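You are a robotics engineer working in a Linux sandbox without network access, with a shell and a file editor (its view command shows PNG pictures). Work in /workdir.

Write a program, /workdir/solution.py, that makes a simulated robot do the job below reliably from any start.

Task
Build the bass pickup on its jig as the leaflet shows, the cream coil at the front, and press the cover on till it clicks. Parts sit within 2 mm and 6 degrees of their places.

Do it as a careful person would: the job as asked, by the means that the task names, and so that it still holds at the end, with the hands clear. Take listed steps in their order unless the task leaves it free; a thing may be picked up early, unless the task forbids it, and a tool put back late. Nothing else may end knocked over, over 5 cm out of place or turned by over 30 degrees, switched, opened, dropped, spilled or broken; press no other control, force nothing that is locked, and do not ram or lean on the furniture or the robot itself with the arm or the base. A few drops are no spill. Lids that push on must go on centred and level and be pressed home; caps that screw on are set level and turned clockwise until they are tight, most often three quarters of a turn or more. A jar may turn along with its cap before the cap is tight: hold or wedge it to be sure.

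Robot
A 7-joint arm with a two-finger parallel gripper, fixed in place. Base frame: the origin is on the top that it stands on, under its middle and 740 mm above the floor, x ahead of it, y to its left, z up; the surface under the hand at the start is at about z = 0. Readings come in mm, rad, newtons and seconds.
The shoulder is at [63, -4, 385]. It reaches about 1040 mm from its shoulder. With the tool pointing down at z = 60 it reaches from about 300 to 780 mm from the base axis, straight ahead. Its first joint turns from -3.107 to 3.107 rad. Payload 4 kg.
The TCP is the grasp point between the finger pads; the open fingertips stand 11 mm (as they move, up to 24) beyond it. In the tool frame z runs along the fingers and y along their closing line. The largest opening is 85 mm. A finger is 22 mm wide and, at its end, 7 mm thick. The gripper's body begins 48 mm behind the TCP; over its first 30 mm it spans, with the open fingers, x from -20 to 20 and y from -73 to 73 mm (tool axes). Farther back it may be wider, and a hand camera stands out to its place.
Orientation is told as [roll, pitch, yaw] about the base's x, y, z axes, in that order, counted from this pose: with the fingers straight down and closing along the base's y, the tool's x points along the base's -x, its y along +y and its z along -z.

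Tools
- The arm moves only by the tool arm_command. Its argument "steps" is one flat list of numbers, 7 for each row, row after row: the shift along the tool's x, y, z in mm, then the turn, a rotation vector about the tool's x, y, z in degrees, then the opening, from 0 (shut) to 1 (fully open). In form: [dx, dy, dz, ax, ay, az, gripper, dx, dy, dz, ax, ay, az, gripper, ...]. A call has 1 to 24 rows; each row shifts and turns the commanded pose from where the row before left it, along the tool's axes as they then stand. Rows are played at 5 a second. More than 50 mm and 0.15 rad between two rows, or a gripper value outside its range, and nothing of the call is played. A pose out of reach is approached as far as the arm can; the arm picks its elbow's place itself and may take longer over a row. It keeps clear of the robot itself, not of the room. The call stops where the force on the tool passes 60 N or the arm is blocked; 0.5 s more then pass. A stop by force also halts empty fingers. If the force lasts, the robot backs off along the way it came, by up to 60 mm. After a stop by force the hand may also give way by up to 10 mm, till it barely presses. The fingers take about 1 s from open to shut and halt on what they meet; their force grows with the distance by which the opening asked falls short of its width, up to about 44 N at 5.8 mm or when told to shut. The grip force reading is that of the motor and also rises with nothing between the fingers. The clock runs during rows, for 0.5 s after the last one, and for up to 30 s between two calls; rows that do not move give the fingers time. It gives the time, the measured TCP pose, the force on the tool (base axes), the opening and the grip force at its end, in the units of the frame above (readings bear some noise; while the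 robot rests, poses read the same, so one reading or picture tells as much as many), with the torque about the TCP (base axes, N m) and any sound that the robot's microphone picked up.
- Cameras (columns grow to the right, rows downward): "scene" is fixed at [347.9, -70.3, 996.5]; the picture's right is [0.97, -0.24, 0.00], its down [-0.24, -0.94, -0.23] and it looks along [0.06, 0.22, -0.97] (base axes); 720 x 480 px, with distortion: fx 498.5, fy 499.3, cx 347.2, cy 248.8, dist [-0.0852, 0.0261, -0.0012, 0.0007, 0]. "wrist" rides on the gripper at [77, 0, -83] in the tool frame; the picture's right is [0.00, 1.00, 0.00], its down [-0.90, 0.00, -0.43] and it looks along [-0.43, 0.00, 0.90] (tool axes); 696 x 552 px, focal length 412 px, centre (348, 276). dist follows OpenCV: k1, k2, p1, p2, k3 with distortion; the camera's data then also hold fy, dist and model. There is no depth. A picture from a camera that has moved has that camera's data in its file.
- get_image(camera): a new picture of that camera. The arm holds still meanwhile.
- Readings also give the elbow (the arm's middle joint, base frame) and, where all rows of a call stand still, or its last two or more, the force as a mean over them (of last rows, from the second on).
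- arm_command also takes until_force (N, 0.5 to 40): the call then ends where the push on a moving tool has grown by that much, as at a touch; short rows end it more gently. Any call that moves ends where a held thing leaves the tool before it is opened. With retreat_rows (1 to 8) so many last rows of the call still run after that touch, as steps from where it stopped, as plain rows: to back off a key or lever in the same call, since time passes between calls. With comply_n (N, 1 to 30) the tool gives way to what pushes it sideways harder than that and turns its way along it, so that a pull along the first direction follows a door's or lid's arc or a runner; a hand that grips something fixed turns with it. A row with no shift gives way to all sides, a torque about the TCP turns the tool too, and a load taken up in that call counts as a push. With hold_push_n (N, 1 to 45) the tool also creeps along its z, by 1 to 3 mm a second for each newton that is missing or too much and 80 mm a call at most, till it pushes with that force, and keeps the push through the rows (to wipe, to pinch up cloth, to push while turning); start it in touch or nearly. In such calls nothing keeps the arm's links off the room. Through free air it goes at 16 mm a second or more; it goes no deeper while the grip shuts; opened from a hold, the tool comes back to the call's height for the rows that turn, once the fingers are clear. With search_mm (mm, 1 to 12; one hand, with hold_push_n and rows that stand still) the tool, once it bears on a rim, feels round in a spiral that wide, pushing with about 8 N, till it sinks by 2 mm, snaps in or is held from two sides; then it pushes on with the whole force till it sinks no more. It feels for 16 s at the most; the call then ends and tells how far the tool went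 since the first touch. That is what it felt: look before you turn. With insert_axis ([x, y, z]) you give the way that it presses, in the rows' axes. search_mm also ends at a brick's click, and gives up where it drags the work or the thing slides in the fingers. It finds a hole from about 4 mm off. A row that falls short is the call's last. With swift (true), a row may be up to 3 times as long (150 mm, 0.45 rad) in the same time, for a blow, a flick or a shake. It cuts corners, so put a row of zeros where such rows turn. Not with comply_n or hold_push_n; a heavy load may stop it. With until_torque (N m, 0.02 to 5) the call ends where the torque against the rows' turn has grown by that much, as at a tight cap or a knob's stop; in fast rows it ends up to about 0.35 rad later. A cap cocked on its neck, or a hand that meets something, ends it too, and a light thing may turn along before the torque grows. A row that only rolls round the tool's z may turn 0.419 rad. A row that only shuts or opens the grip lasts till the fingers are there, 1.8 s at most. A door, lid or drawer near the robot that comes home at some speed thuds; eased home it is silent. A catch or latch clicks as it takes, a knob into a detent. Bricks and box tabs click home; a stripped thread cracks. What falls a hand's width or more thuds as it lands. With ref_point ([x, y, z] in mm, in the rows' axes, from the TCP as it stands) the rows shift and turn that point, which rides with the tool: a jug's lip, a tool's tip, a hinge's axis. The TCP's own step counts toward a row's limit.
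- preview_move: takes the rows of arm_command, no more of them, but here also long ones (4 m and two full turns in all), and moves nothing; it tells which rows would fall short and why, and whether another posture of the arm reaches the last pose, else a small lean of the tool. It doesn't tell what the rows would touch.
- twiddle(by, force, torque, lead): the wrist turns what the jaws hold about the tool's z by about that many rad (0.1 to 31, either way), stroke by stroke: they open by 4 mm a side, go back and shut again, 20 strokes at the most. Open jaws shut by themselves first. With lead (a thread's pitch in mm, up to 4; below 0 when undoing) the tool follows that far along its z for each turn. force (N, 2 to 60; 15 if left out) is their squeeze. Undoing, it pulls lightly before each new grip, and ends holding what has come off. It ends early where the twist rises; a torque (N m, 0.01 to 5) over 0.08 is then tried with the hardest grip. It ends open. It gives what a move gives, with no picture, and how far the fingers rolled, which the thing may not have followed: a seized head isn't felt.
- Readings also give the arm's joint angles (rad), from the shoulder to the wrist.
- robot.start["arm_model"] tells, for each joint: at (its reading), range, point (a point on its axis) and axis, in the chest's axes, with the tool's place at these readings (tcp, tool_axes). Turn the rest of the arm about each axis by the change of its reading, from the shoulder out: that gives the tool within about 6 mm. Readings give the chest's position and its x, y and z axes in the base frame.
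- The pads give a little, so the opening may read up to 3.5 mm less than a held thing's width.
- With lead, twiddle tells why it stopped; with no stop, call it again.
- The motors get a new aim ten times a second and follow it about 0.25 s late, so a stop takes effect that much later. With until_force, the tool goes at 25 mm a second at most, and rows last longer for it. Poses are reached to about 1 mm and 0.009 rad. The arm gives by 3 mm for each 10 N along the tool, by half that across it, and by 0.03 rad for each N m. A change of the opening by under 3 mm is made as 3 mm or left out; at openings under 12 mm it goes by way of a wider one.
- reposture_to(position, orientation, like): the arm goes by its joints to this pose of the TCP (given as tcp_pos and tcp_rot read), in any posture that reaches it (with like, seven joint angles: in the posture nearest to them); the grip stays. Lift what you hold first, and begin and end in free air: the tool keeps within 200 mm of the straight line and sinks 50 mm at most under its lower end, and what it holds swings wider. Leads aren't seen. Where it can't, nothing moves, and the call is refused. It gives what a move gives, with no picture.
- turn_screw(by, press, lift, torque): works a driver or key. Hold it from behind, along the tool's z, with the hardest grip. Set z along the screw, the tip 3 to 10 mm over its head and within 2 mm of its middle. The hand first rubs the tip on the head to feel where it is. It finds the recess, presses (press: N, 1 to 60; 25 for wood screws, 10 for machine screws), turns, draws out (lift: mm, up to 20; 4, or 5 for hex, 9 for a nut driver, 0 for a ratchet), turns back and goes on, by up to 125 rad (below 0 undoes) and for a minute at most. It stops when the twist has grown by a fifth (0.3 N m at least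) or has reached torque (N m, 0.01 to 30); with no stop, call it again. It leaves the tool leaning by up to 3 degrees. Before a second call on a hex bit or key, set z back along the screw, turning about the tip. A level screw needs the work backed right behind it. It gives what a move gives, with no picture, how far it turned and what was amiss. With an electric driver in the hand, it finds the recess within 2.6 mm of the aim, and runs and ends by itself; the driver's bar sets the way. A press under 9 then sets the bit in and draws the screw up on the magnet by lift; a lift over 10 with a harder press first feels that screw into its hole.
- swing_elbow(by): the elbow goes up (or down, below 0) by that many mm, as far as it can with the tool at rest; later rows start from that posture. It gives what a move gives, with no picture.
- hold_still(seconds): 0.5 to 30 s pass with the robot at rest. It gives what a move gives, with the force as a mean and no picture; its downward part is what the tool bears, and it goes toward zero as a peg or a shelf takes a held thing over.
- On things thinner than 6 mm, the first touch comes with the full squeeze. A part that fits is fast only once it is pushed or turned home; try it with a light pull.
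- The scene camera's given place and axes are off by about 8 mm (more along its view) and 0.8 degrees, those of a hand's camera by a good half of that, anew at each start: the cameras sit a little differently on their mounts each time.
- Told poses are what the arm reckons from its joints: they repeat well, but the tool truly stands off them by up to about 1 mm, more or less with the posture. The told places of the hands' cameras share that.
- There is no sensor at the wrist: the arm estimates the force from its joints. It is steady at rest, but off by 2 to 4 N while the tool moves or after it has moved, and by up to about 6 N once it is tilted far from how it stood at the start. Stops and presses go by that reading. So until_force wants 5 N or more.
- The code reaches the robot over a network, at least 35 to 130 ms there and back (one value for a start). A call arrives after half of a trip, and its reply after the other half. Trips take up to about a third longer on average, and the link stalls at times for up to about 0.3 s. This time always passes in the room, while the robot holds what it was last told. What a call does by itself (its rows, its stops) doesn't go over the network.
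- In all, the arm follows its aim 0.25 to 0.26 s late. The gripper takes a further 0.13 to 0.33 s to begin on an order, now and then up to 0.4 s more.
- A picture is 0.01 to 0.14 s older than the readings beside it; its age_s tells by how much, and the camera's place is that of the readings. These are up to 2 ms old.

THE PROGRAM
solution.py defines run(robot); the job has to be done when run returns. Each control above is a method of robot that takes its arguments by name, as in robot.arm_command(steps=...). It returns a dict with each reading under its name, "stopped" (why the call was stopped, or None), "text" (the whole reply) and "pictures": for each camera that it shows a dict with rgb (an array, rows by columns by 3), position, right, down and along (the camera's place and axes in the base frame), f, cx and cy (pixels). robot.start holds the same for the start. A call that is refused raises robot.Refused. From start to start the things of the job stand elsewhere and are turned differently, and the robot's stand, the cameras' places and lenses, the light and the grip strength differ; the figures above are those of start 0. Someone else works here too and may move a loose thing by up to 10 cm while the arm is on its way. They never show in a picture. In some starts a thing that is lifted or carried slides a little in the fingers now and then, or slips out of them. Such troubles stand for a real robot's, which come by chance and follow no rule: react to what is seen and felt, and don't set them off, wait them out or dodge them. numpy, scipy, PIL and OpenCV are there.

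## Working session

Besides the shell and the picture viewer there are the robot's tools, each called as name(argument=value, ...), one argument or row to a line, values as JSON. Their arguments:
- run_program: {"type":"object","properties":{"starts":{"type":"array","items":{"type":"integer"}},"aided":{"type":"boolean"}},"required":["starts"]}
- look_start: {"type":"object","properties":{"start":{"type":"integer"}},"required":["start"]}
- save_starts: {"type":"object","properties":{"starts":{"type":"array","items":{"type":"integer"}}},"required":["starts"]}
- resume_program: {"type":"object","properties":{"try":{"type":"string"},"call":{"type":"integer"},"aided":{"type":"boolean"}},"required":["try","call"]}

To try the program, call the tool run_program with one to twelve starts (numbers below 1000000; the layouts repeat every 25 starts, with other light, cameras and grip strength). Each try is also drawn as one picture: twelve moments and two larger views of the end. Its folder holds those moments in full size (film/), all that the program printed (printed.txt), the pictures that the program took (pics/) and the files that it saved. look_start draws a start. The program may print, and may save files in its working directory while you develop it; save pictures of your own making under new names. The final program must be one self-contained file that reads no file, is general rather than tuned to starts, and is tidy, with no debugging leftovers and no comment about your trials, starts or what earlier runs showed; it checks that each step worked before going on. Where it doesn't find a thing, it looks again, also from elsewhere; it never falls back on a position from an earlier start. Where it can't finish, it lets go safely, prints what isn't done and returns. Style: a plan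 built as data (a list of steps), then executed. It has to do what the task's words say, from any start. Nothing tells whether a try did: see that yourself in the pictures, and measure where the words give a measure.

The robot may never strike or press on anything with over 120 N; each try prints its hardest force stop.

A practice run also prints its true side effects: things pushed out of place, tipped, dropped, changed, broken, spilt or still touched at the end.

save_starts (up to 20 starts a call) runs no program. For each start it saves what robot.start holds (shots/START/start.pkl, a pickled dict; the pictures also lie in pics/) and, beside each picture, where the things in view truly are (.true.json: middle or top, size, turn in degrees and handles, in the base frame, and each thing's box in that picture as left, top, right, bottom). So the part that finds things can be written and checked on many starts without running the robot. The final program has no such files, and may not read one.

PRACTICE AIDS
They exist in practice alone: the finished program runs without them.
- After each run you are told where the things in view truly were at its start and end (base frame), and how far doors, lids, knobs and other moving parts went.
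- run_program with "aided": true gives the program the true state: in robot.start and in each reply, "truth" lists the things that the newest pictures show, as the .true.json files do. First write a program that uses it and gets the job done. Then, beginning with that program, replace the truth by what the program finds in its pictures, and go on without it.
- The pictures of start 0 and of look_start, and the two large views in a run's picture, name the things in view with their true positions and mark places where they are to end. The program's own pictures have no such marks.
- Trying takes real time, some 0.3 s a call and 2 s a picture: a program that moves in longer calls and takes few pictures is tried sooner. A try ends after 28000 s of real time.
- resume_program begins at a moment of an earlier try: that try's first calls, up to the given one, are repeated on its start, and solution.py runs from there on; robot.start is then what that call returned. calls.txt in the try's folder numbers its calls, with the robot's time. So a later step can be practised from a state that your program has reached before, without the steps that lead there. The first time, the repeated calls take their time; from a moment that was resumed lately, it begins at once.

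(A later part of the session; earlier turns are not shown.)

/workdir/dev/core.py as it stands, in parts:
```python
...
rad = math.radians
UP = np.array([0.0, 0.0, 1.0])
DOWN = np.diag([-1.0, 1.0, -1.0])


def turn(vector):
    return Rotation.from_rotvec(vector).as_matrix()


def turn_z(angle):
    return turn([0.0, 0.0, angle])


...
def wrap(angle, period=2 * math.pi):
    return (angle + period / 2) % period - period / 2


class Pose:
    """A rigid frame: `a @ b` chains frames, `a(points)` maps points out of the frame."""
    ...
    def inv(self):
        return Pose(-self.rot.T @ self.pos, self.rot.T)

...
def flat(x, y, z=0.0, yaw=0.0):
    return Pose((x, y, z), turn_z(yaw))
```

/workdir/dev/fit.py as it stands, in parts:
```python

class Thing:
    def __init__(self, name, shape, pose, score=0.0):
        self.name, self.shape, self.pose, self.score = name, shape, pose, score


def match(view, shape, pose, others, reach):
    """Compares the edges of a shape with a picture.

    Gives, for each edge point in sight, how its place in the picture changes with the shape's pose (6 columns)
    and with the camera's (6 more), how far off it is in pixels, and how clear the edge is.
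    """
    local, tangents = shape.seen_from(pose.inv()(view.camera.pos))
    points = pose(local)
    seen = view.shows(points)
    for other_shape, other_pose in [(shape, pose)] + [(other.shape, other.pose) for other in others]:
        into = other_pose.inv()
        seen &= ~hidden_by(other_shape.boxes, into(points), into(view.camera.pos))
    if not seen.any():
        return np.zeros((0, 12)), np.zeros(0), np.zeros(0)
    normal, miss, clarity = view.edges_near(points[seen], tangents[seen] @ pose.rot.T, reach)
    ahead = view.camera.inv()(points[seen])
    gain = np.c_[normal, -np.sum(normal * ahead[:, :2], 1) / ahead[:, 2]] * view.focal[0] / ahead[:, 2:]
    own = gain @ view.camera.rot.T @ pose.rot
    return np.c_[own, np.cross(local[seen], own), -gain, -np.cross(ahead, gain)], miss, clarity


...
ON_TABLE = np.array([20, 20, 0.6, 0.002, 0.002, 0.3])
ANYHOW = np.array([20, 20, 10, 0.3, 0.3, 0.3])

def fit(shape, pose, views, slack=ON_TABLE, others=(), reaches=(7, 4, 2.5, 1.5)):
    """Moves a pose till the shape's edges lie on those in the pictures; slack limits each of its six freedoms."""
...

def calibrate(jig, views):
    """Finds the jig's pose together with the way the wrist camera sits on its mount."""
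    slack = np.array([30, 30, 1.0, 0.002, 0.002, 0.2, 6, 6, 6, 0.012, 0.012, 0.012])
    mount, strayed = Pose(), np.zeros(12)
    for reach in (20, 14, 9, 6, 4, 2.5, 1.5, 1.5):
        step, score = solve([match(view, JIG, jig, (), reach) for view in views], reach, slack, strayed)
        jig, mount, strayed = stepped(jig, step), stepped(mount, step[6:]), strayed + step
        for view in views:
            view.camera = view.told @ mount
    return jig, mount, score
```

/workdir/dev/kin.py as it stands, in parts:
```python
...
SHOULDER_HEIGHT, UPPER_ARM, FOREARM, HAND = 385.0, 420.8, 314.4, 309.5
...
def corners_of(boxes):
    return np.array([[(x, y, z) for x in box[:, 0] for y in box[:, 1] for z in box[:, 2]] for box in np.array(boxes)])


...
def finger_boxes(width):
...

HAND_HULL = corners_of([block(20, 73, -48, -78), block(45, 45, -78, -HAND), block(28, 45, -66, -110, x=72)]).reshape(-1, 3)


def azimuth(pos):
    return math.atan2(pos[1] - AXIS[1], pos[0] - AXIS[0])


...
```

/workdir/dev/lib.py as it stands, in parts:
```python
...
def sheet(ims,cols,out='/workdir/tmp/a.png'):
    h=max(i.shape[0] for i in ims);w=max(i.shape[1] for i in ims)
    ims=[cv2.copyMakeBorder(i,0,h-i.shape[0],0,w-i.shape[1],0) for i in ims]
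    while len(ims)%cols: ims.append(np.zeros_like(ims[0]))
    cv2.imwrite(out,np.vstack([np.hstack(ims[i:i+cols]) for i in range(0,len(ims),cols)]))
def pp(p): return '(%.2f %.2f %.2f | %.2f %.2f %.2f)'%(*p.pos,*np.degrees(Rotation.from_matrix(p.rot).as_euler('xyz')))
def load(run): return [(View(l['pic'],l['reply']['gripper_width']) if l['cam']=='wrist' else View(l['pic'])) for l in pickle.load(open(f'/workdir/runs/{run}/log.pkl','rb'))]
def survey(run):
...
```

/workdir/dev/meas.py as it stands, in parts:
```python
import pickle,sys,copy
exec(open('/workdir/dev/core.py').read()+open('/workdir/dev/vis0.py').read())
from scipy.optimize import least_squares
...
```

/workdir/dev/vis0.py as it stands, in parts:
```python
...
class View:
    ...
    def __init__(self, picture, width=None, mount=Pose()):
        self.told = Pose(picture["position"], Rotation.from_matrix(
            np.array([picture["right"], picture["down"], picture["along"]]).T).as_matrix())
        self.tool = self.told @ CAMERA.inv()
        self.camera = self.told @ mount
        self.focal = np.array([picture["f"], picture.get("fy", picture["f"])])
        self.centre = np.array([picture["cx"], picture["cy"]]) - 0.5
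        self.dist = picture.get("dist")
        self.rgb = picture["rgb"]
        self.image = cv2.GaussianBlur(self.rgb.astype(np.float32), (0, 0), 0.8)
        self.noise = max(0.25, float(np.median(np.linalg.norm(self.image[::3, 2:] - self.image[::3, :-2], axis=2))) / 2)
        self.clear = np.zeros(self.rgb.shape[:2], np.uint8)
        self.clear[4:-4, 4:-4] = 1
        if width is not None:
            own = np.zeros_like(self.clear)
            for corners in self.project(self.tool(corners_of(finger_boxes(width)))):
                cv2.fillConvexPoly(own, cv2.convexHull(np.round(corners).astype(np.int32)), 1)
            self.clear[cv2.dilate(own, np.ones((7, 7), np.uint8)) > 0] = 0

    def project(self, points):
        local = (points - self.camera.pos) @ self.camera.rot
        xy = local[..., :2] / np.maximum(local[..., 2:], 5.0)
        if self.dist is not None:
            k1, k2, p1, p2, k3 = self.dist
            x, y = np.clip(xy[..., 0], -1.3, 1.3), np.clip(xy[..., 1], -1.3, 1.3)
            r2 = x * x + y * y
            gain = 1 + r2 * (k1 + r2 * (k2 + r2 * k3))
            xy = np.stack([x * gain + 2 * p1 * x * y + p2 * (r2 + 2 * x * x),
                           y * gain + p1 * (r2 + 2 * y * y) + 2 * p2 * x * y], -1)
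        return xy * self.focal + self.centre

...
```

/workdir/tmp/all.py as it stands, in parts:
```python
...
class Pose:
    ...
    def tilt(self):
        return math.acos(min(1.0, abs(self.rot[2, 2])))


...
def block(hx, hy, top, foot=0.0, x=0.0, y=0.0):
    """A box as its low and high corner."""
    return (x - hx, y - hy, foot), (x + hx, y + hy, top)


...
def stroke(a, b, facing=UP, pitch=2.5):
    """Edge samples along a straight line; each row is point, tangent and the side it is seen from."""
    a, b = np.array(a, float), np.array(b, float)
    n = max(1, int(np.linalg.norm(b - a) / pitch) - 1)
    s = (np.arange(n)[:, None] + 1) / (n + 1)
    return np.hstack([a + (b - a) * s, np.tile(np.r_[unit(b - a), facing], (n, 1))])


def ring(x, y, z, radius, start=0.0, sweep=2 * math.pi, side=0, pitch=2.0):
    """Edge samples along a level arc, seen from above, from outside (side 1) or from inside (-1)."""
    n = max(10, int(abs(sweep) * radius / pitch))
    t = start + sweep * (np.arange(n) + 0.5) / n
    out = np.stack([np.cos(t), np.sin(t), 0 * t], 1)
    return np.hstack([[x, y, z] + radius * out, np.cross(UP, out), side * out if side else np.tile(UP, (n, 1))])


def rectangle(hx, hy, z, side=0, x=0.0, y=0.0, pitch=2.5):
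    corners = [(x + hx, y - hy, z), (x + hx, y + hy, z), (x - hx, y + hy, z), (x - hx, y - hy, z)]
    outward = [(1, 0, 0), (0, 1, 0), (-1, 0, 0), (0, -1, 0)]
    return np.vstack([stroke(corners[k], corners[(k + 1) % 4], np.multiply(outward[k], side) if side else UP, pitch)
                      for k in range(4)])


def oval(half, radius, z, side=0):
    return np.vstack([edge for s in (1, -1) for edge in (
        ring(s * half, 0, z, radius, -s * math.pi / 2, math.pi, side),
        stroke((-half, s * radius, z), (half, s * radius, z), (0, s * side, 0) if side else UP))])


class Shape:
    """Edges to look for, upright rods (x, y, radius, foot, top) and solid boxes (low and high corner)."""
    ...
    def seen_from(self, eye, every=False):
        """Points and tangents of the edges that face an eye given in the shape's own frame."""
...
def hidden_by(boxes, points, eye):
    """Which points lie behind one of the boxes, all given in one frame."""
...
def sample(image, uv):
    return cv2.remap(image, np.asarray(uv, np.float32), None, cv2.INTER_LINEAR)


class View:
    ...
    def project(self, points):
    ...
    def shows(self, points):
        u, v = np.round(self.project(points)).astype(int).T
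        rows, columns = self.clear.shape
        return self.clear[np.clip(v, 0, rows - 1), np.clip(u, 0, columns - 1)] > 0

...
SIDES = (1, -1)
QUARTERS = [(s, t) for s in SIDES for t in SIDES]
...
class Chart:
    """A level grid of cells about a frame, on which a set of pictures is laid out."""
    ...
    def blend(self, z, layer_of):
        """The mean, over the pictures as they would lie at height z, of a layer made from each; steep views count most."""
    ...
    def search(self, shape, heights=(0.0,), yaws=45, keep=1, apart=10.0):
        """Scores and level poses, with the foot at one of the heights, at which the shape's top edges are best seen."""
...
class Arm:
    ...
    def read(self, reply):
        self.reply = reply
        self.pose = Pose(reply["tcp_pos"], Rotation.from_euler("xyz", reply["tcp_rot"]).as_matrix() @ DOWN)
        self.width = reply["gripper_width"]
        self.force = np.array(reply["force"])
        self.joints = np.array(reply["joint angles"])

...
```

```bash
cd /workdir && cat > dev/shapes.py <<'E'


# ---------------------------------------------------------------- the things, in mm, each about the middle of its foot

HOLES = (-28.5, -9.5, 9.5, 28.5)
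ROW = 11.65
JIG_TOP = 25.6


def slab(hx, hy, top, *more_edges):
    return Shape([rectangle(hx, hy, top), rectangle(hx, hy, 0.0, 1), *more_edges], [block(hx, hy, top)])


JIG = Shape([rectangle(79.8, 47.8, 11.4), rectangle(62.7, 18.7, JIG_TOP), rectangle(62.7, 18.7, 11.4, 1)]
            + [ring(56 * s, 0, 35.0, 1.17) for s in SIDES],
            [block(79.8, 47.8, 11.4), block(62.7, 18.7, JIG_TOP)] + [block(1.8, 1.8, 34.5, x=56 * s) for s in SIDES],
            [(56 * s, 0, 2.52, JIG_TOP, 32.5) for s in SIDES])

PLATE = Shape([rectangle(47.5, 27.3, 2.7), rectangle(47.5, 27.3, 0.0, 1), rectangle(44.0, 25.0, 5.9),
               rectangle(41.08, 5.38, 5.9), rectangle(41.08, 5.38, 2.95, -1)]
              + [rectangle(41.08, 3.0, 5.9, y=20.9 * s) for s in SIDES]
              + [ring(56 * s, 0, 2.95, 2.72) for s in SIDES]
              + [stroke((63 * s, -8, 2.95), (63 * s, 8, 2.95), pitch=1.5) for s in SIDES]
              + [stroke((48 * s, 8.04 * t, 2.95), (63 * s, 8.04 * t, 2.95), pitch=1.5) for s, t in QUARTERS]
              + [ring(x, ROW * s, 5.9, 4.97) for x in HOLES for s in SIDES],
              [block(47.5, 27.3, 2.7), block(63, 8, 2.7), block(43.8, 24.8, 2.9)]
              + [block(43.8, 6.2, 5.7, y=ROW * s) for s in SIDES]
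              + [block(1.3, 1.3, 19, x=39.5 * s, y=ROW * t) for s, t in QUARTERS],
              [(39.5 * s, ROW * t, 1.29, 6.0, 16.0) for s, t in QUARTERS])

COIL = Shape([oval(32.55, 11.3, 11.0)] + [ring(x, 0, 11.0, 4.8) for x in HOLES]
             + [ring(39.5 * s, 0, 11.0, 1.53) for s in SIDES],
             [block(35, 11.2, 10.9), block(40, 8.3, 10.9), block(43.2, 3.7, 10.9)])

COVER = Shape([rectangle(46.7, 27.3, 23.0), rectangle(42.5, 21.9, 23.0), rectangle(46.7, 27.3, 0.0, 1)],
              [block(46.6, 2.6, 22.9, y=24.6 * s) for s in SIDES] + [block(2.0, 27.2, 22.9, x=44.6 * s) for s in SIDES])

POLE = Shape([ring(0, 0, 23.0, 4.45, pitch=1.2), ring(0, 0, 0.3, 4.75, side=1, pitch=1.2)],
             [block(4.4, 1.8, 22.9), block(1.8, 4.4, 22.9), block(3.3, 3.3, 22.9)], [(0, 0, 4.75, 0.0, 22.5)])
LYING_POLE = Shape([rectangle(11.5, 4.75, 4.75, pitch=1.5)], [block(11.4, 4.6, 9.4)])

BAR = slab(40.5, 4.95, 10.0)
SPACER = slab(40.4, 2.42, 10.0)
FLAT_SPACER = slab(40.4, 4.95, 4.9)
SLOTTED_BLOCK = slab(52, 46, 12.0, rectangle(41, 5.5, 12.0))
POLE_BLOCK = slab(64, 34, 16.0)
PLATE_BLOCK = slab(50, 18, 16.0)
TRAY = slab(66, 54, 22.0)
LEAFLET_FOOT = Shape([stroke((-190, 0, 1), (190, 0, 1))])
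E
python - <<'E'
s=open('/workdir/dev/core.py').read()
s=s.replace("DOWN = np.diag([-1.0, 1.0, -1.0])\n","DOWN = np.diag([-1.0, 1.0, -1.0])\nSIDES = (1, -1)\nQUARTERS = [(s, t) for s in SIDES for t in SIDES]\n")
open('/workdir/dev/core.py','w').write(s)
s=open('/workdir/dev/fit.py').read()
a=s.index('class Thing'); b=s.index('def match')
s=s[:a]+s[b:]
open('/workdir/dev/fit.py','w').write(s)
E
cat > dev/find.py <<'E'


# ---------------------------------------------------------------- telling things apart

class Kind:
    """One way a thing may lie: its shape, its tint against the table's, and the heights at which to seek it."""

    def __init__(self, name, shape, tint=None, count=1, heights=(0,), least=0.5):
        self.name, self.shape, self.tint, self.count, self.heights, self.least = name, shape, tint, count, heights, least


class Thing:
    def __init__(self, kind, pose, score=1.0):
        self.kind, self.shape, self.pose, self.score = kind, kind.shape, pose, score


WOOD, MAPLE, STEEL, BRASS = (0.25, 0.37, 0.25), (0.16, 0.29, 0.55), (0.06, 0.08, np.nan), (0.24, 0.68, np.nan)
ANY_REST = (0, 9, 12, 15)
KINDS = {kind.name: kind for kind in (
    Kind("base plate", PLATE, BRASS, least=0.35),
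    Kind("cover", COVER),
    Kind("cream coil", COIL, (0.10, 0.22, 0.5), heights=ANY_REST, least=0.35),
    Kind("black coil", COIL, (0.07, 0.05, -0.65), heights=ANY_REST, least=0.35),
    Kind("slotted block", SLOTTED_BLOCK, WOOD, least=0.4),
    Kind("pole block", POLE_BLOCK, WOOD, least=0.4),
    Kind("plate block", PLATE_BLOCK, WOOD, count=2, least=0.35),
    Kind("tray", TRAY, (0.87, 0.09, -0.2), least=0.2),
    Kind("bar", BAR, (0.04, 0.02, -0.45), heights=ANY_REST, least=0.4),
    Kind("spacer", SPACER, MAPLE, count=2, heights=ANY_REST),
    Kind("pole piece", POLE, STEEL, count=8, heights=ANY_REST),
    Kind("lying pole piece", LYING_POLE, STEEL, count=8, heights=ANY_REST, least=0.4),
    Kind("flat spacer", FLAT_SPACER, MAPLE, count=2, heights=ANY_REST))}


def tint_of(rgb):
    """Colour as the logarithms of red over green, green over blue, and brightness."""
    logs = np.log(rgb + 6)
    return np.stack([logs[..., 0] - logs[..., 1], logs[..., 1] - logs[..., 2], logs.mean(-1)], -1)


def table_tint(view, hue):
    """The table's tint in this picture: the hue is the camera's own, the brightness changes with the exposure."""
    tints = tint_of(view.image[::6, ::6][view.clear[::6, ::6] > 0])
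    off = np.linalg.norm(tints[:, :2] - hue, axis=1)
    return np.r_[hue, np.median(tints[off <= max(0.035, np.quantile(off, 0.03)), 2])]


def top_points(shape):
    """Points spread over the top faces of a shape."""
    shares = np.array([(x, y, 1) for x in np.linspace(0.1, 0.9, 7) for y in (0.25, 0.5, 0.75)])
    return np.vstack([low + shares * (high - low) for low, high in shape.boxes])


def inside(boxes, points, margin=0.0):
    return ((points > boxes[:, :1] - margin) & (points < boxes[:, 1:] + margin)).all(2).any(0)


def nearest_views(views, pose, count=4):
    showing = [view for view in views if view.shows(pose.pos[None])[0]]
    return sorted(showing, key=lambda view: np.linalg.norm(view.camera.pos - pose.pos))[:count]


def tint_fits(thing, views, hue, others):
    if thing.kind.tint is None:
        return True
    points = thing.pose(top_points(thing.shape))
    tints = [tint_of(sample(view.image, view.project(points[seen])[None]))[0] - table_tint(view, hue)
             for view in views for seen in [in_sight(view, points, others)] if seen.any()]
    return bool(tints) and np.nansum(((np.median(np.vstack(tints), 0) - thing.kind.tint) / (0.1, 0.15, 0.5)) ** 2) < 1


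def brass_guesses(chart, hue):
    """Poses to try for the plate, which may lean on something: the brass-coloured patch, at a range of tilts."""
    def brass(view, image, seen):
        return tint_of(image)[..., 1] - hue[1] > 0.5
    patches, count = ndimage.label(ndimage.gaussian_filter(chart.blend(10.0, brass) + np.zeros(chart.size), 2) > 0.4)
    sizes = np.bincount(patches.ravel(), minlength=2)[1:] * chart.cell ** 2
    for label in np.argsort(-sizes)[:2]:
        if 2000 < sizes[label] < 12000:
            points = chart.ground[patches == label + 1, :2]
            x, y = np.linalg.eigh(np.cov(points.T))[1][:, 1]
            for pitch, roll in [(0, 0), (14, 0), (-14, 0), (0, 22), (0, -22)] + [(12 * s, 16 * t) for s, t in QUARTERS]:
                rot = turn_z(math.atan2(y, x)) @ turn([rad(roll), rad(pitch), 0])
                yield Pose((*points.mean(0), 12 if pitch or roll else 4), rot)


def candidates(kind, chart, hue, others):
    """Things of one kind that the pictures may show, best first."""
    found = []
    if kind.shape is PLATE:
        for guess in brass_guesses(chart, hue):
            views = nearest_views(chart.views, guess)
            if views:
                found.append(Thing(kind, *fit(PLATE, guess, views, ANYHOW, others, (14, 10, 7, 5, 4, 2.5, 1.5))))
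    else:
        for score, guess in chart.search(kind.shape, kind.heights, 1 if kind.shape is POLE else 45, 3 * kind.count + 9, 7.0):
            views = nearest_views(chart.views, guess)
            if views and score > 0.6 * kind.least:
                pose, agreement = fit(kind.shape, guess, views, LEVEL_REST, others, (4, 2.5, 1.5))
                found.append(Thing(kind, pose, (score + agreement) / 2))
    return sorted(found, key=lambda thing: -thing.score)


def overlaps(thing, other):
    points = other.pose.inv()(thing.pose(top_points(thing.shape)))
    return inside(other.shape.boxes, points, 1.5).mean() > 0.2


def find_things(chart, hue, known, wanted):
    """The things that a chart's pictures show besides the known ones, at places that are wanted."""
    found = []
    for kind in KINDS.values():
        for thing in candidates(kind, chart, hue, known + found):
            if sum(other.kind is kind for other in known + found) < kind.count and thing.score > kind.least \
                    and wanted(thing.pose.pos) and not any(overlaps(thing, other) for other in known + found) \
                    and tint_fits(thing, nearest_views(chart.views, thing.pose), hue, known + found):
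                found.append(thing)
    return found
E
python - <<'E'
s=open('/workdir/dev/fit.py').read()
s=s.replace('''def match(view''','''def in_sight(view, points, things):
    seen = view.shows(points)
    for thing in things:
        into = thing.pose.inv()
        if np.linalg.norm(into(points[0])) < 220:
            seen &= ~hidden_by(thing.shape.boxes, into(points), into(view.camera.pos))
    return seen


def match(view''')
s=s.replace('''    local, tangents = shape.seen_from(pose.inv()(view.camera.pos))
    points = pose(local)
    seen = view.shows(points)
    for other_shape, other_pose in [(shape, pose)] + [(other.shape, other.pose) for other in others]:
        into = other_pose.inv()
        seen &= ~hidden_by(other_shape.boxes, into(points), into(view.camera.pos))
''','''    eye = pose.inv()(view.camera.pos)
    local, tangents = shape.seen_from(eye)
    points = pose(local)
    seen = ~hidden_by(shape.boxes, local, eye) & in_sight(view, points, others) if len(local) else np.zeros(0, bool)
''')
s=s.replace('ANYHOW =','LEVEL_REST = np.array([20, 20, 2.0, 0.002, 0.002, 0.3])\nANYHOW =')
open('/workdir/dev/fit.py','w').write(s)
E
echo core kin vis0 shapes vis1 fit find arm bench > dev/ORDER
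cat > tmp/d2.py <<'E'
exec(open('/workdir/dev/lib.py').read())
for run in sys.argv[1:]:
    jig,V,L,T=survey(run); sv=V[8:]
    t=time.time(); J=flat(*jig.pos[:2],0,jig.yaw)
    ch=Chart(sv,J,400,240,1.5)
    hue=np.median(np.vstack([tint_of(v.image[::6,::6][v.clear[::6,::6]>0]) for v in V[:2]+sv[6:9]]),0)[:2]
    G=jig(np.mgrid[-250:300:10,-150:170:10,0:1].reshape(3,-1).T)
    hue=np.median(tint_of(sample(V[0].image,V[0].project(G[V[0].shows(G)])[None]))[0],0)[:2]
    sc,lf=Chart(V[:2],J@flat(30,215),200,70,1.5).search(LEAFLET_FOOT,yaws=120)[0]
    lf=flat(*lf.pos[:2],0,J.yaw+wrap(lf.yaw-J.yaw,math.pi))
    tl=[u for u in T if u['name']=='leaflet'][0]
    print(run,hue,'leaflet %.2f'%sc,lf.inv()(tl['centre']),wrap(tl['yaw']-math.degrees(lf.yaw),180))
    F=find_things(ch,hue,[Thing(Kind('jig',JIG),jig)],lambda p:lf.inv()(p)[1]<-3)
    used=set(); out=[]
    for f in F:
        c=f.pose((0,0,f.shape.boxes[:,1,2].max()/2))
        k=min(range(len(T)),key=lambda k:np.linalg.norm(c-T[k]['centre'])); d=np.linalg.norm(c-T[k]['centre'])
        if d<4: used.add(k); out.append('%s %.2f'%(f.kind.name[:7],f.score)+(' tilt %.0f'%math.degrees(f.pose.tilt) if f.shape is PLATE else ''))
        else: print('   FALSE',f.kind.name,'%.2f'%f.score,pp(J.inv()@f.pose),T[k]['name'],round(d))
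    print('  ',', '.join(out))
    print('   missed',[(u['name'],J.inv()(u['centre']).round().tolist()) for k,u in enumerate(T) if k not in used and u['name'] not in('leaflet','thumb screw')],round(time.time()-t))
E
python tmp/d2.py 009_start0 009_start14 010_start1 010_start19 010_start2 010_start21 010_start9
```

```text
009_start0 [-0.07  0.01] leaflet 0.85 [  9.1   96.64 133.  ] 0.005073076603252957
   FALSE pole block 0.61 (-164.70 -29.24 1.50 | -0.05 -0.00 -0.03) pole block 13
   FALSE plate block 0.42 (-28.25 30.17 -1.59 | -0.00 0.00 -0.10) pole piece 54
   FALSE tray 0.43 (-324.66 30.91 -2.86 | 0.02 -0.04 -0.06) maple spacer 153
   FALSE lying pole piece 0.60 (-390.32 188.17 9.00 | 0.00 -0.00 -0.22) maple spacer 207
   FALSE lying pole piece 0.49 (-323.54 226.03 15.17 | -0.00 0.00 114.88) maple spacer 159
   FALSE lying pole piece 0.48 (-351.41 187.86 9.40 | 0.00 -0.00 4.37) maple spacer 169
   FALSE lying pole piece 0.45 (161.80 55.01 14.50 | 0.00 0.00 82.16) pickup cover 37
   base pl 0.68 tilt 14, cover 0.84, cream c 0.82, black c 0.69, slotted 0.86, plate b 0.71, spacer 0.96, spacer 0.94, pole pi 0.72, pole pi 0.72, pole pi 0.71, pole pi 0.69, pole pi 0.68, pole pi 0.66, pole pi 0.65, pole pi 0.62
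   missed [('ceramic bar', [-107.0, -149.0, 5.0]), ('pole block', [-177.0, -30.0, 8.0])] 15
009_start14 [-0.09 -0.08] leaflet 0.78 [ 39.32  95.05 133.  ] -1.075505960838072
   FALSE plate block 0.51 (-29.22 29.31 -0.36 | 0.01 0.01 -0.00) pole piece 85
   FALSE tray 0.51 (-320.97 33.40 -0.93 | -0.00 0.00 0.16) scrap tray 5
   FALSE lying pole piece 0.60 (-387.60 173.53 16.27 | -0.00 -0.00 -0.07) scrap tray 154
   base pl 0.64 tilt 1, cover 0.82, cream c 0.78, black c 0.71, slotted 0.85, pole bl 0.92, plate b 0.93, bar 0.83, spacer 0.93, spacer 0.91, pole pi 0.79, pole pi 0.78, pole pi 0.77, pole pi 0.74, pole pi 0.71, pole pi 0.68, pole pi 0.65, pole pi 0.63
   missed [('scrap tray', [-326.0, 33.0, 11.0])] 15
010_start1 [-0.08 -0.08] leaflet 0.90 [ 50.75  95.01 133.  ] 0.5020707854487512
   FALSE plate block 0.61 (-180.62 121.61 0.25 | -0.02 -0.02 166.38) slotted block 13
   FALSE tray 0.51 (-325.17 33.16 -2.66 | -0.03 -0.03 0.15) thumb screw 109
   FALSE lying pole piece 0.71 (-152.21 125.32 12.00 | -0.00 -0.00 166.51) ceramic bar 27
   FALSE lying pole piece 0.67 (-194.99 137.22 14.08 | -0.00 -0.00 166.36) ceramic bar 18
   FALSE lying pole piece 0.64 (-175.39 132.48 14.38 | -0.00 -0.00 166.50) ceramic bar 6
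   base pl 0.66 tilt 11, cover 0.88, cream c 0.86, black c 0.71, slotted 0.80, pole bl 0.93, plate b 0.74, bar 0.86, spacer 0.94, spacer 0.92, pole pi 0.78, pole pi 0.76, pole pi 0.72, pole pi 0.72, pole pi 0.69, pole pi 0.68, pole pi 0.68, pole pi 0.62
   missed [] 16
010_start19 [-0.02  0.01] leaflet 0.94 [ 39.26  95.45 133.  ] 0.5116571130140954
   FALSE plate block 0.52 (-174.16 95.61 -0.29 | 0.02 0.01 0.43) slotted block 14
   FALSE tray 0.55 (-320.70 33.63 -0.66 | -0.03 -0.00 -0.01) thumb screw 110
   base pl 0.80 tilt 9, cover 0.92, cream c 0.61, black c 0.74, slotted 0.88, pole bl 0.95, plate b 0.87, spacer 0.91, spacer 0.90, pole pi 0.76, pole pi 0.74, pole pi 0.73, pole pi 0.70, pole pi 0.66, pole pi 0.64, pole pi 0.64, pole pi 0.60
   missed [('ceramic bar', [-97.0, -149.0, 5.0])] 17
010_start2 [-0.11 -0.08] leaflet 0.74 [ 26.16  96.49 133.  ] 1.0321754328186756
   FALSE base plate 0.47 (161.73 -208.12 9.49 | -0.85 -6.32 121.69) pickup base plate 9
   FALSE plate block 0.55 (-186.59 44.30 2.90 | -0.01 0.00 9.26) slotted block 15
   FALSE tray 0.51 (-320.90 30.22 -0.53 | 0.02 0.09 0.20) thumb screw 106
   cover 0.84, cream c 0.83, black c 0.68, slotted 0.87, pole bl 0.91, plate b 0.83, bar 0.78, spacer 0.91, pole pi 0.72, pole pi 0.70, pole pi 0.69, pole pi 0.68, pole pi 0.65, pole pi 0.63, pole pi 0.61, lying p 0.56, flat sp 0.78
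   missed [('pickup base plate', [166.0, -217.0, 18.0])] 17
010_start21 [-0.1  -0.05] leaflet 0.79 [ 12.84  96.97 133.  ] 0.007542297600323877
   FALSE plate block 0.44 (-29.69 29.63 0.74 | 0.01 0.00 -0.07) pole piece 69
   FALSE tray 0.56 (-321.84 30.62 -1.40 | 0.06 -0.03 0.03) thumb screw 106
   FALSE lying pole piece 0.55 (101.40 143.38 1.23 | -0.00 -0.00 148.59) ceramic bar 31
   FALSE lying pole piece 0.49 (95.45 65.66 14.15 | 0.00 0.00 79.41) pickup cover 40
   base pl 0.67 tilt 28, cover 0.79, cream c 0.84, black c 0.73, slotted 0.89, pole bl 0.94, plate b 0.75, spacer 0.93, spacer 0.93, pole pi 0.69, pole pi 0.64, pole pi 0.64, pole pi 0.64, pole pi 0.63, pole pi 0.62, pole pi 0.62
   missed [('ceramic bar', [128.0, 128.0, 5.0]), ('pole piece', [-200.0, -132.0, 12.0])] 15
010_start9 [-0.06 -0.06] leaflet 0.84 [ -7.51  96.22 133.  ] 0.5066777166590697
   FALSE plate block 0.44 (29.52 29.94 0.22 | 0.00 0.01 0.02) black coil 88
   FALSE tray 0.43 (-322.66 31.97 -1.78 | -0.01 0.06 -0.94) maple spacer 138
   FALSE lying pole piece 0.62 (-374.31 188.07 11.99 | 0.00 0.00 -0.25) maple spacer 195
   FALSE lying pole piece 0.62 (-390.13 186.92 0.00 | 0.00 -0.00 0.16) maple spacer 210
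   FALSE lying pole piece 0.56 (-336.49 188.15 12.33 | 0.00 -0.00 -0.15) maple spacer 160
   FALSE lying pole piece 0.49 (-364.50 186.96 -0.15 | 0.00 0.00 0.74) maple spacer 186
   base pl 0.75 tilt 0, cover 0.91, cream c 0.87, black c 0.74, slotted 0.89, pole bl 0.82, plate b 0.88, bar 0.81, spacer 0.92, spacer 0.91, pole pi 0.70, pole pi 0.68, pole pi 0.68, pole pi 0.68, pole pi 0.67, pole pi 0.67, pole pi 0.67, pole pi 0.60
   missed [] 16
```

```bash
cd /workdir && python - <<'E'
import pickle
for l in pickle.load(open('/workdir/runs/009_start14/log.pkl','rb')):
    t=[t for t in l['truth'] if 'tray' in t['name']]
    if t: print(t); break
s=open('/workdir/dev/kin.py').read()
a=s.index('HAND_HULL'); b=s.index('def azimuth')
s=s[:a]+'''HAND_BOXES = np.array([block(30, 40, -48, -78), block(42, 45, -78, -HAND), block(22, 20, -66, -115, x=82),
                       block(45, 48, -140, -185, x=40)])
STAND_BOXES = np.array([block(101, 169, 104, 73, x=21, y=48), block(28, 28, 700, 104, x=-15, y=165),
                        block(48, 48, 400, 0, x=60)])


'''+s[b:]
open('/workdir/dev/kin.py','w').write(s)

v=open('/workdir/dev/vis0.py').read()
a=v.index("        if width is not None:"); b=v.index("    def project")
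v=v[:a]+'''        if width is not None:
            stand = np.minimum(STAND_BOXES, (np.inf, np.inf, 230.0))
            own = np.zeros_like(self.clear)
            for corners in self.project(np.vstack([self.tool(corners_of(finger_boxes(width))), corners_of(stand)])):
                cv2.fillConvexPoly(own, cv2.convexHull(np.round(corners).astype(np.int32)), 1)
            self.clear[cv2.dilate(own, np.ones((7, 7), np.uint8)) > 0] = 0

'''+v[b:]
open('/workdir/dev/vis0.py','w').write(v)

f=open('/workdir/dev/find.py').read()
a=f.index('def brass_guesses')
f=f[:a]+'''def overlaps(thing, other):
    points = other.pose.inv()(thing.pose(top_points(thing.shape) * (1, 1, 0.7)))
    return inside(other.shape.boxes, points, 1.5).mean() > 0.2


def seek_plate(kind, chart, hue, others):
    """The plate may lean on something: fits it to the brass-coloured patch from a range of tilts."""
    def brass(view, image, seen):
        return tint_of(image)[..., 1] - hue[1] > 0.5
    patches = ndimage.label(ndimage.gaussian_filter(chart.blend(10.0, brass) + np.zeros(chart.size), 2) > 0.4)[0]
    sizes = np.bincount(patches.ravel())[1:] * chart.cell ** 2
    for label in np.flatnonzero((sizes > 2000) & (sizes < 12000)):
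        points = chart.ground[patches == label + 1, :2]
        x, y = np.linalg.eigh(np.cov(points.T))[1][:, 1]
        middle = flat(*points.mean(0), 0, math.atan2(y, x))
        views = nearest_views(chart.views, middle)
        tilts = [(0, 0), (14, 0), (-14, 0), (0, 22), (0, -22)] + [(12 * s, 16 * t) for s, t in QUARTERS]
        guesses = [middle @ Pose((0, 0, 12 if any(tilt) else 4), turn(np.radians([tilt[1], tilt[0], 0]))) for tilt in tilts]
        if views:
            pose, score = best_fit(PLATE, guesses, views, ANYHOW, others, (14, 10, 7, 5, 4, 2.5, 1.5))
            shifted = [pose @ flat(dx, dy) for dx, dy in ((0, 0), (7, 0), (-7, 0), (15, 0), (-15, 0), (0, 4), (0, -4))]
            yield Thing(kind, *best_fit(PLATE, shifted, views, ANYHOW, others))


def seek_level(kind, chart, others, plausible):
    for score, guess in chart.search(kind.shape, kind.heights, 1 if kind.shape is POLE else 45, 120, 6.0):
        if score > 0.6 * kind.least and plausible(Thing(kind, guess)):
            views = nearest_views(chart.views, guess)
            pose, agreement = fit(kind.shape, guess, views, LEVEL_REST, others, (4, 2.5, 1.5))
            yield Thing(kind, pose, (score + agreement) / 2)


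def find_things(chart, hue, known, wanted):
    """The things that a chart's pictures show besides the known ones, at places that are wanted."""
    things = list(known)

    def plausible(thing):
        return wanted(thing.pose.pos) and not any(overlaps(thing, other) for other in things) \\
            and tint_fits(thing, nearest_views(chart.views, thing.pose), hue, things)

    def missing(kind):
        return sum(thing.kind.part == kind.part for thing in things) < kind.count

    for kind in filter(missing, KINDS.values()):
        seen = seek_plate(kind, chart, hue, things) if kind.shape is PLATE else seek_level(kind, chart, things, plausible)
        for thing in sorted(seen, key=lambda thing: -thing.score):
            if missing(kind) and thing.score > kind.least and plausible(thing):
                things.append(thing)
    return things[len(known):]
'''
f=f.replace('''    if thing.kind.tint is None:
        return True
''','')
f=f.replace('def __init__(self, name, shape, tint=None, count=1, heights=(0,), least=0.5):\n        self.name, self.shape, self.tint, self.count, self.heights, self.least = name, shape, tint, count, heights, least',
'def __init__(self, name, shape, tint, count=1, heights=(0,), least=0.5, part=None):\n        self.name, self.shape, self.tint, self.count, self.heights, self.least = name, shape, tint, count, heights, least\n        self.part = part or name')
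f=f.replace('Kind("cover", COVER)','Kind("cover", COVER, STEEL)')
f=f.replace('count=8, heights=ANY_REST, least=0.4)','count=8, heights=ANY_REST, least=0.4, part="pole piece")').replace('MAPLE, count=2, heights=ANY_REST))}','MAPLE, count=2, heights=ANY_REST, part="spacer"))}')
f=f.replace('WOOD, count=2, least=0.35','WOOD, least=0.35')
open('/workdir/dev/find.py','w').write(f)
s=open('/workdir/dev/fit.py').read()
s=s.replace('''def calibrate''','''def best_fit(shape, guesses, *args):
    return max((fit(shape, guess, *args) for guess in guesses), key=lambda result: result[1])


def calibrate''')
open('/workdir/dev/fit.py','w').write(s)
d=open('/workdir/tmp/d2.py').read()
d=d.replace("ch=Chart(sv,J,400,240,1.5)","ch=Chart(sv,J@flat(0,-30),400,270,1.5)").replace("lambda p:lf.inv()(p)[1]<-3","lambda p:lf.inv()(p)[1]<-3 and J.inv()(p)[0]>-340")
d=d.replace("    print('  ',', '.join(out))","    print('  ',', '.join(o for o in out if 'pole pi' not in o),[o for o in out if 'pole pi' in o][-1])")
d=d.replace("if d<4:","if f.kind.name=='tray': continue\n        if d<4:")
open('/workdir/tmp/d2.py','w').write(d)
E
python tmp/d2.py 009_start0 010_start1 010_start19 010_start2 010_start21 010_start9
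```

```text
[{'name': 'scrap tray', 'centre': [428.0, -57.0, 11.0], 'size': [125.0, 105.0, 22.0], 'yaw': -45.0, 'tilt': 0, 'foot_top_z': [0.0, 22.0]}]
009_start0 [-0.07  0.01] leaflet 0.85 [  9.1   96.64 133.  ] 0.005073076603252957Traceback (most recent call last):
  File "/workdir/tmp/d2.py", line 13, in <module>
    F=find_things(ch,hue,[Thing(Kind('jig',JIG),jig)],lambda p:lf.inv()(p)[1]<-3 and J.inv()(p)[0]>-340)
                                ~~~~^^^^^^^^^^^
TypeError: Kind.__init__() missing 1 required positional argument: 'tint'
```

```bash
cd /workdir && sed -i "s/Kind('jig',JIG)/Kind('jig',JIG,WOOD)/" tmp/d2.py && sed -i 's/TRAY = slab(66, 54, 22.0)/TRAY = slab(62.5, 52.5, 22.0)/' dev/shapes.py && python tmp/d2.py 009_start0 010_start1 010_start19 010_start2 010_start21 010_start9
```

```text
009_start0 [-0.07  0.01] leaflet 0.85 [  9.1   96.64 133.  ] 0.005073076603252957
   base pl 0.69 tilt 14, cover 0.84, cream c 0.82, black c 0.69, slotted 0.85, pole bl 0.89, plate b 0.71, bar 0.62, spacer 0.95, spacer 0.94 pole pi 0.62
   missed [] 18
010_start1 [-0.08 -0.08] leaflet 0.90 [ 50.75  95.01 133.  ] 0.5020707854487512
   base pl 0.66 tilt 11, cover 0.88, cream c 0.86, black c 0.72, slotted 0.80, pole bl 0.93, plate b 0.74, bar 0.86, spacer 0.94, spacer 0.92 pole pi 0.62
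   missed [] 17
010_start19 [-0.02  0.01] leaflet 0.94 [ 39.26  95.45 133.  ] 0.5116571130140954
   base pl 0.80 tilt 9, cover 0.92, cream c 0.61, black c 0.74, slotted 0.88, pole bl 0.95, plate b 0.87, bar 0.80, spacer 0.91, spacer 0.90 pole pi 0.60
   missed [] 16
010_start2 [-0.11 -0.08] leaflet 0.74 [ 26.16  96.49 133.  ] 1.0321754328186756
   FALSE lying pole piece 0.59 (-248.38 59.65 7.68 | 0.00 0.00 99.22) slotted block 57
   base pl 0.66 tilt 8, cover 0.84, cream c 0.83, black c 0.68, slotted 0.87, pole bl 0.92, plate b 0.83, bar 0.78, spacer 0.93, spacer 0.91 pole pi 0.61
   missed [('pole piece', [-231.0, -68.0, 5.0])] 16
010_start21 [-0.1  -0.05] leaflet 0.79 [ 12.84  96.97 133.  ] 0.007542297600323877
   FALSE lying pole piece 0.61 (131.59 -78.85 10.92 | 0.00 0.00 144.65) plate block 32
   base pl 0.67 tilt 28, cover 0.79, cream c 0.84, black c 0.73, slotted 0.89, pole bl 0.94, plate b 0.76, bar 0.71, spacer 0.93, spacer 0.93 pole pi 0.62
   missed [('pole piece', [-200.0, -132.0, 12.0])] 20
010_start9 [-0.06 -0.06] leaflet 0.84 [ -7.51  96.22 133.  ] 0.5066777166590697
   base pl 0.75 tilt 0, cover 0.91, cream c 0.87, black c 0.73, slotted 0.88, pole bl 0.93, plate b 0.88, bar 0.81, spacer 0.92, spacer 0.90 pole pi 0.60
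   missed [] 17
```

```bash
cd /workdir && cat > tmp/d3.py <<'E'
exec(open('/workdir/dev/lib.py').read())
ims=[]
for run,p in (('010_start2',(162,-290,5)),('010_start21',(85,225,12))):
    jig,V,L,T=survey(run); p=np.array(p,float)
    vs=sorted([v for v in V if (lambda u:40<u[0]<650 and 40<u[1]<510)(v.project(p))],key=lambda v:np.linalg.norm(v.camera.pos-p))
    row=[]
    for v in vs[:8]:
        u=v.project(p).astype(int); im=v.rgb[u[1]-35:u[1]+35,u[0]-35:u[0]+35,::-1].copy(); im[v.clear[u[1]-35:u[1]+35,u[0]-35:u[0]+35]==0,2]+=50
        row.append(cv2.resize(im,None,fx=3,fy=3,interpolation=cv2.INTER_CUBIC))
    ims+=row+[row[0]*0]*(8-len(row))
sheet(ims,8)
E
python tmp/d3.py
```

```text
(no output)
```

View /workdir/tmp/a.png

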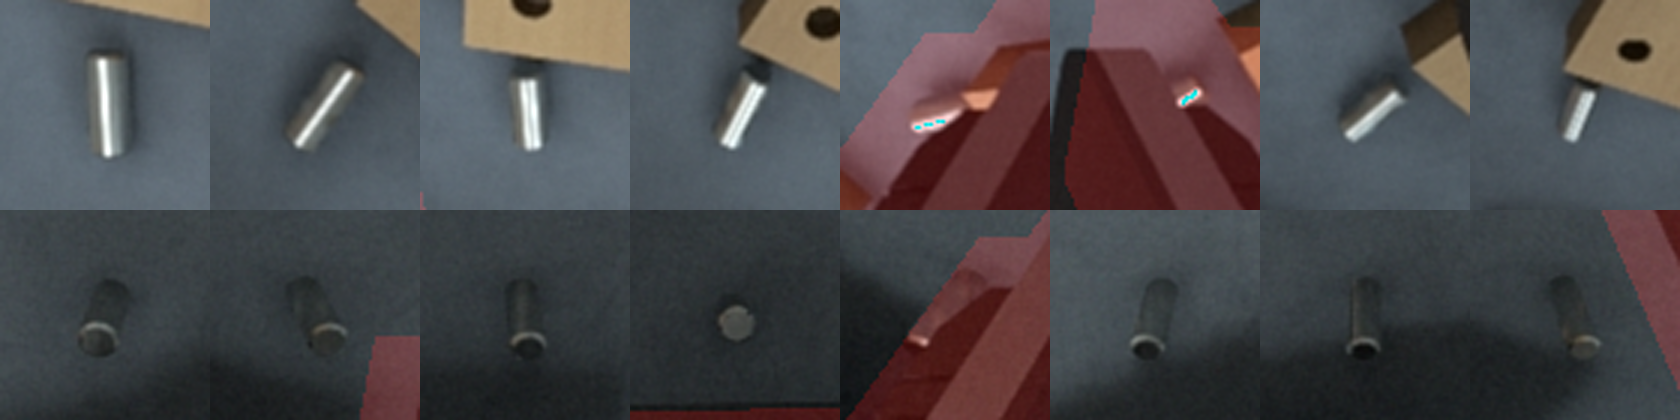

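```bash
cd /workdir && python - <<'E'
f=open('/workdir/dev/find.py').read()
a=f.index('    def missing(kind)')
f=f[:a]+'''    def missing(kind):
        return sum(thing.kind.part == kind.part for thing in things) < kind.count

    for part in dict.fromkeys(kind.part for kind in KINDS.values()):
        seen = [thing for kind in KINDS.values() if kind.part == part and missing(kind)
                for thing in (seek_plate(kind, chart, hue, things) if kind.shape is PLATE
                              else seek_level(kind, chart, things, plausible))]
        for thing in sorted(seen, key=lambda thing: thing.kind.least - thing.score):
            if DEBUG and part=='pole piece' and plausible(thing) and thing.score<.6 and thing.score>.36: print('     ',thing.kind.name,round(thing.score,2),pp(thing.pose))
            if missing(thing.kind) and thing.score > thing.kind.least and plausible(thing):
                things.append(thing)
    return things[len(known):]
'''
f=f.replace('Kind("pole piece", POLE, STEEL, count=8, heights=ANY_REST)','Kind("pole piece", POLE, STEEL, count=8, heights=ANY_REST, least=0.38)')
f=f.replace('LYING_POLE, STEEL, count=8','LYING_POLE, (0.06, 0.08, 0.6), count=8')
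f=f.replace('count=2, heights=ANY_REST, part="spacer"','count=2, heights=ANY_REST, least=0.6, part="spacer"')
open('/workdir/dev/find.py','w').write(f)
E
sed -i '2i DEBUG=1' tmp/d2.py; python tmp/d2.py 009_start0 010_start1 010_start2 010_start21 010_start9 | cut -c1-150
```

```text
009_start0 [-0.07  0.01] leaflet 0.85 [  9.1   96.64 133.  ] 0.005073076603252957
      lying pole piece 0.49 (-2.20 455.90 15.17 | -0.00 0.00 114.88)
      lying pole piece 0.48 (-14.28 418.10 9.36 | 0.00 -0.00 -0.29)
      lying pole piece 0.43 (10.87 419.13 -0.22 | 0.00 -0.00 115.12)
   base pl 0.69 tilt 14, cover 0.84, cream c 0.82, black c 0.69, slotted 0.85, pole bl 0.89, plate b 0.71, bar 0.62, spacer 0.95, spacer 0.94 pole pi 
   missed [] 22
010_start1 [-0.08 -0.08] leaflet 0.90 [ 50.75  95.01 133.  ] 0.5020707854487512
      lying pole piece 0.58 (485.09 84.94 17.01 | -0.00 0.00 -45.08)
      lying pole piece 0.58 (490.54 79.48 17.01 | -0.00 0.00 -44.99)
      lying pole piece 0.58 (499.68 70.34 17.01 | -0.00 0.00 -45.00)
      lying pole piece 0.48 (516.77 84.85 15.32 | -0.00 0.00 82.39)
      lying pole piece 0.48 (498.86 84.47 0.30 | -0.00 0.00 -44.90)
      lying pole piece 0.47 (924.81 -289.94 10.75 | 0.00 0.00 -43.25)
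   base pl 0.66 tilt 11, cover 0.88, cream c 0.86, black c 0.72, slotted 0.80, pole bl 0.93, plate b 0.74, bar 0.86, spacer 0.94, spacer 0.92 pole pi 
   missed [] 20
010_start2 [-0.11 -0.08] leaflet 0.74 [ 26.16  96.49 133.  ] 1.0321754328186756
      lying pole piece 0.57 (403.63 -206.02 16.34 | -0.00 -0.00 -90.07)
      lying pole piece 0.56 (160.03 -289.78 -0.83 | -0.00 0.00 -90.11)
      lying pole piece 0.56 (403.65 -185.11 16.32 | -0.00 0.00 -90.02)
   FALSE lying pole piece 0.57 (-314.74 173.42 16.34 | -0.00 -0.00 -0.04) maple spacer 144
   base pl 0.66 tilt 8, cover 0.84, cream c 0.83, black c 0.68, slotted 0.87, pole bl 0.92, plate b 0.83, bar 0.78, spacer 0.93, spacer 0.91 pole pi 0
   missed [('pole piece', [-231.0, -68.0, 5.0])] 23
010_start21 [-0.1  -0.05] leaflet 0.79 [ 12.84  96.97 133.  ] 0.007542297600323877
      pole piece 0.43 (83.98 224.95 0.56 | -0.01 0.01 44.99)
      pole piece 0.42 (221.53 686.90 -0.58 | 0.00 0.00 44.99)
      pole piece 0.38 (274.60 654.62 13.52 | 0.00 0.00 44.99)
   base pl 0.67 tilt 28, cover 0.79, cream c 0.84, black c 0.73, slotted 0.89, pole bl 0.94, plate b 0.76, bar 0.71, spacer 0.93, spacer 0.93 pole pi 
   missed [] 24
010_start9 [-0.06 -0.06] leaflet 0.84 [ -7.51  96.22 133.  ] 0.5066777166590697
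      pole piece 0.6 (460.42 335.85 1.00 | -0.00 -0.00 -0.01)
      lying pole piece 0.54 (-15.48 418.70 12.33 | 0.00 -0.00 -0.16)
      lying pole piece 0.48 (9.86 421.40 -0.64 | 0.00 -0.00 113.37)
      pole piece 0.36 (418.94 352.03 10.87 | 0.00 0.01 -0.01)
   base pl 0.75 tilt 0, cover 0.91, cream c 0.87, black c 0.73, slotted 0.88, pole bl 0.93, plate b 0.88, bar 0.81, spacer 0.92, spacer 0.90 pole pi 0
   missed [] 24
```

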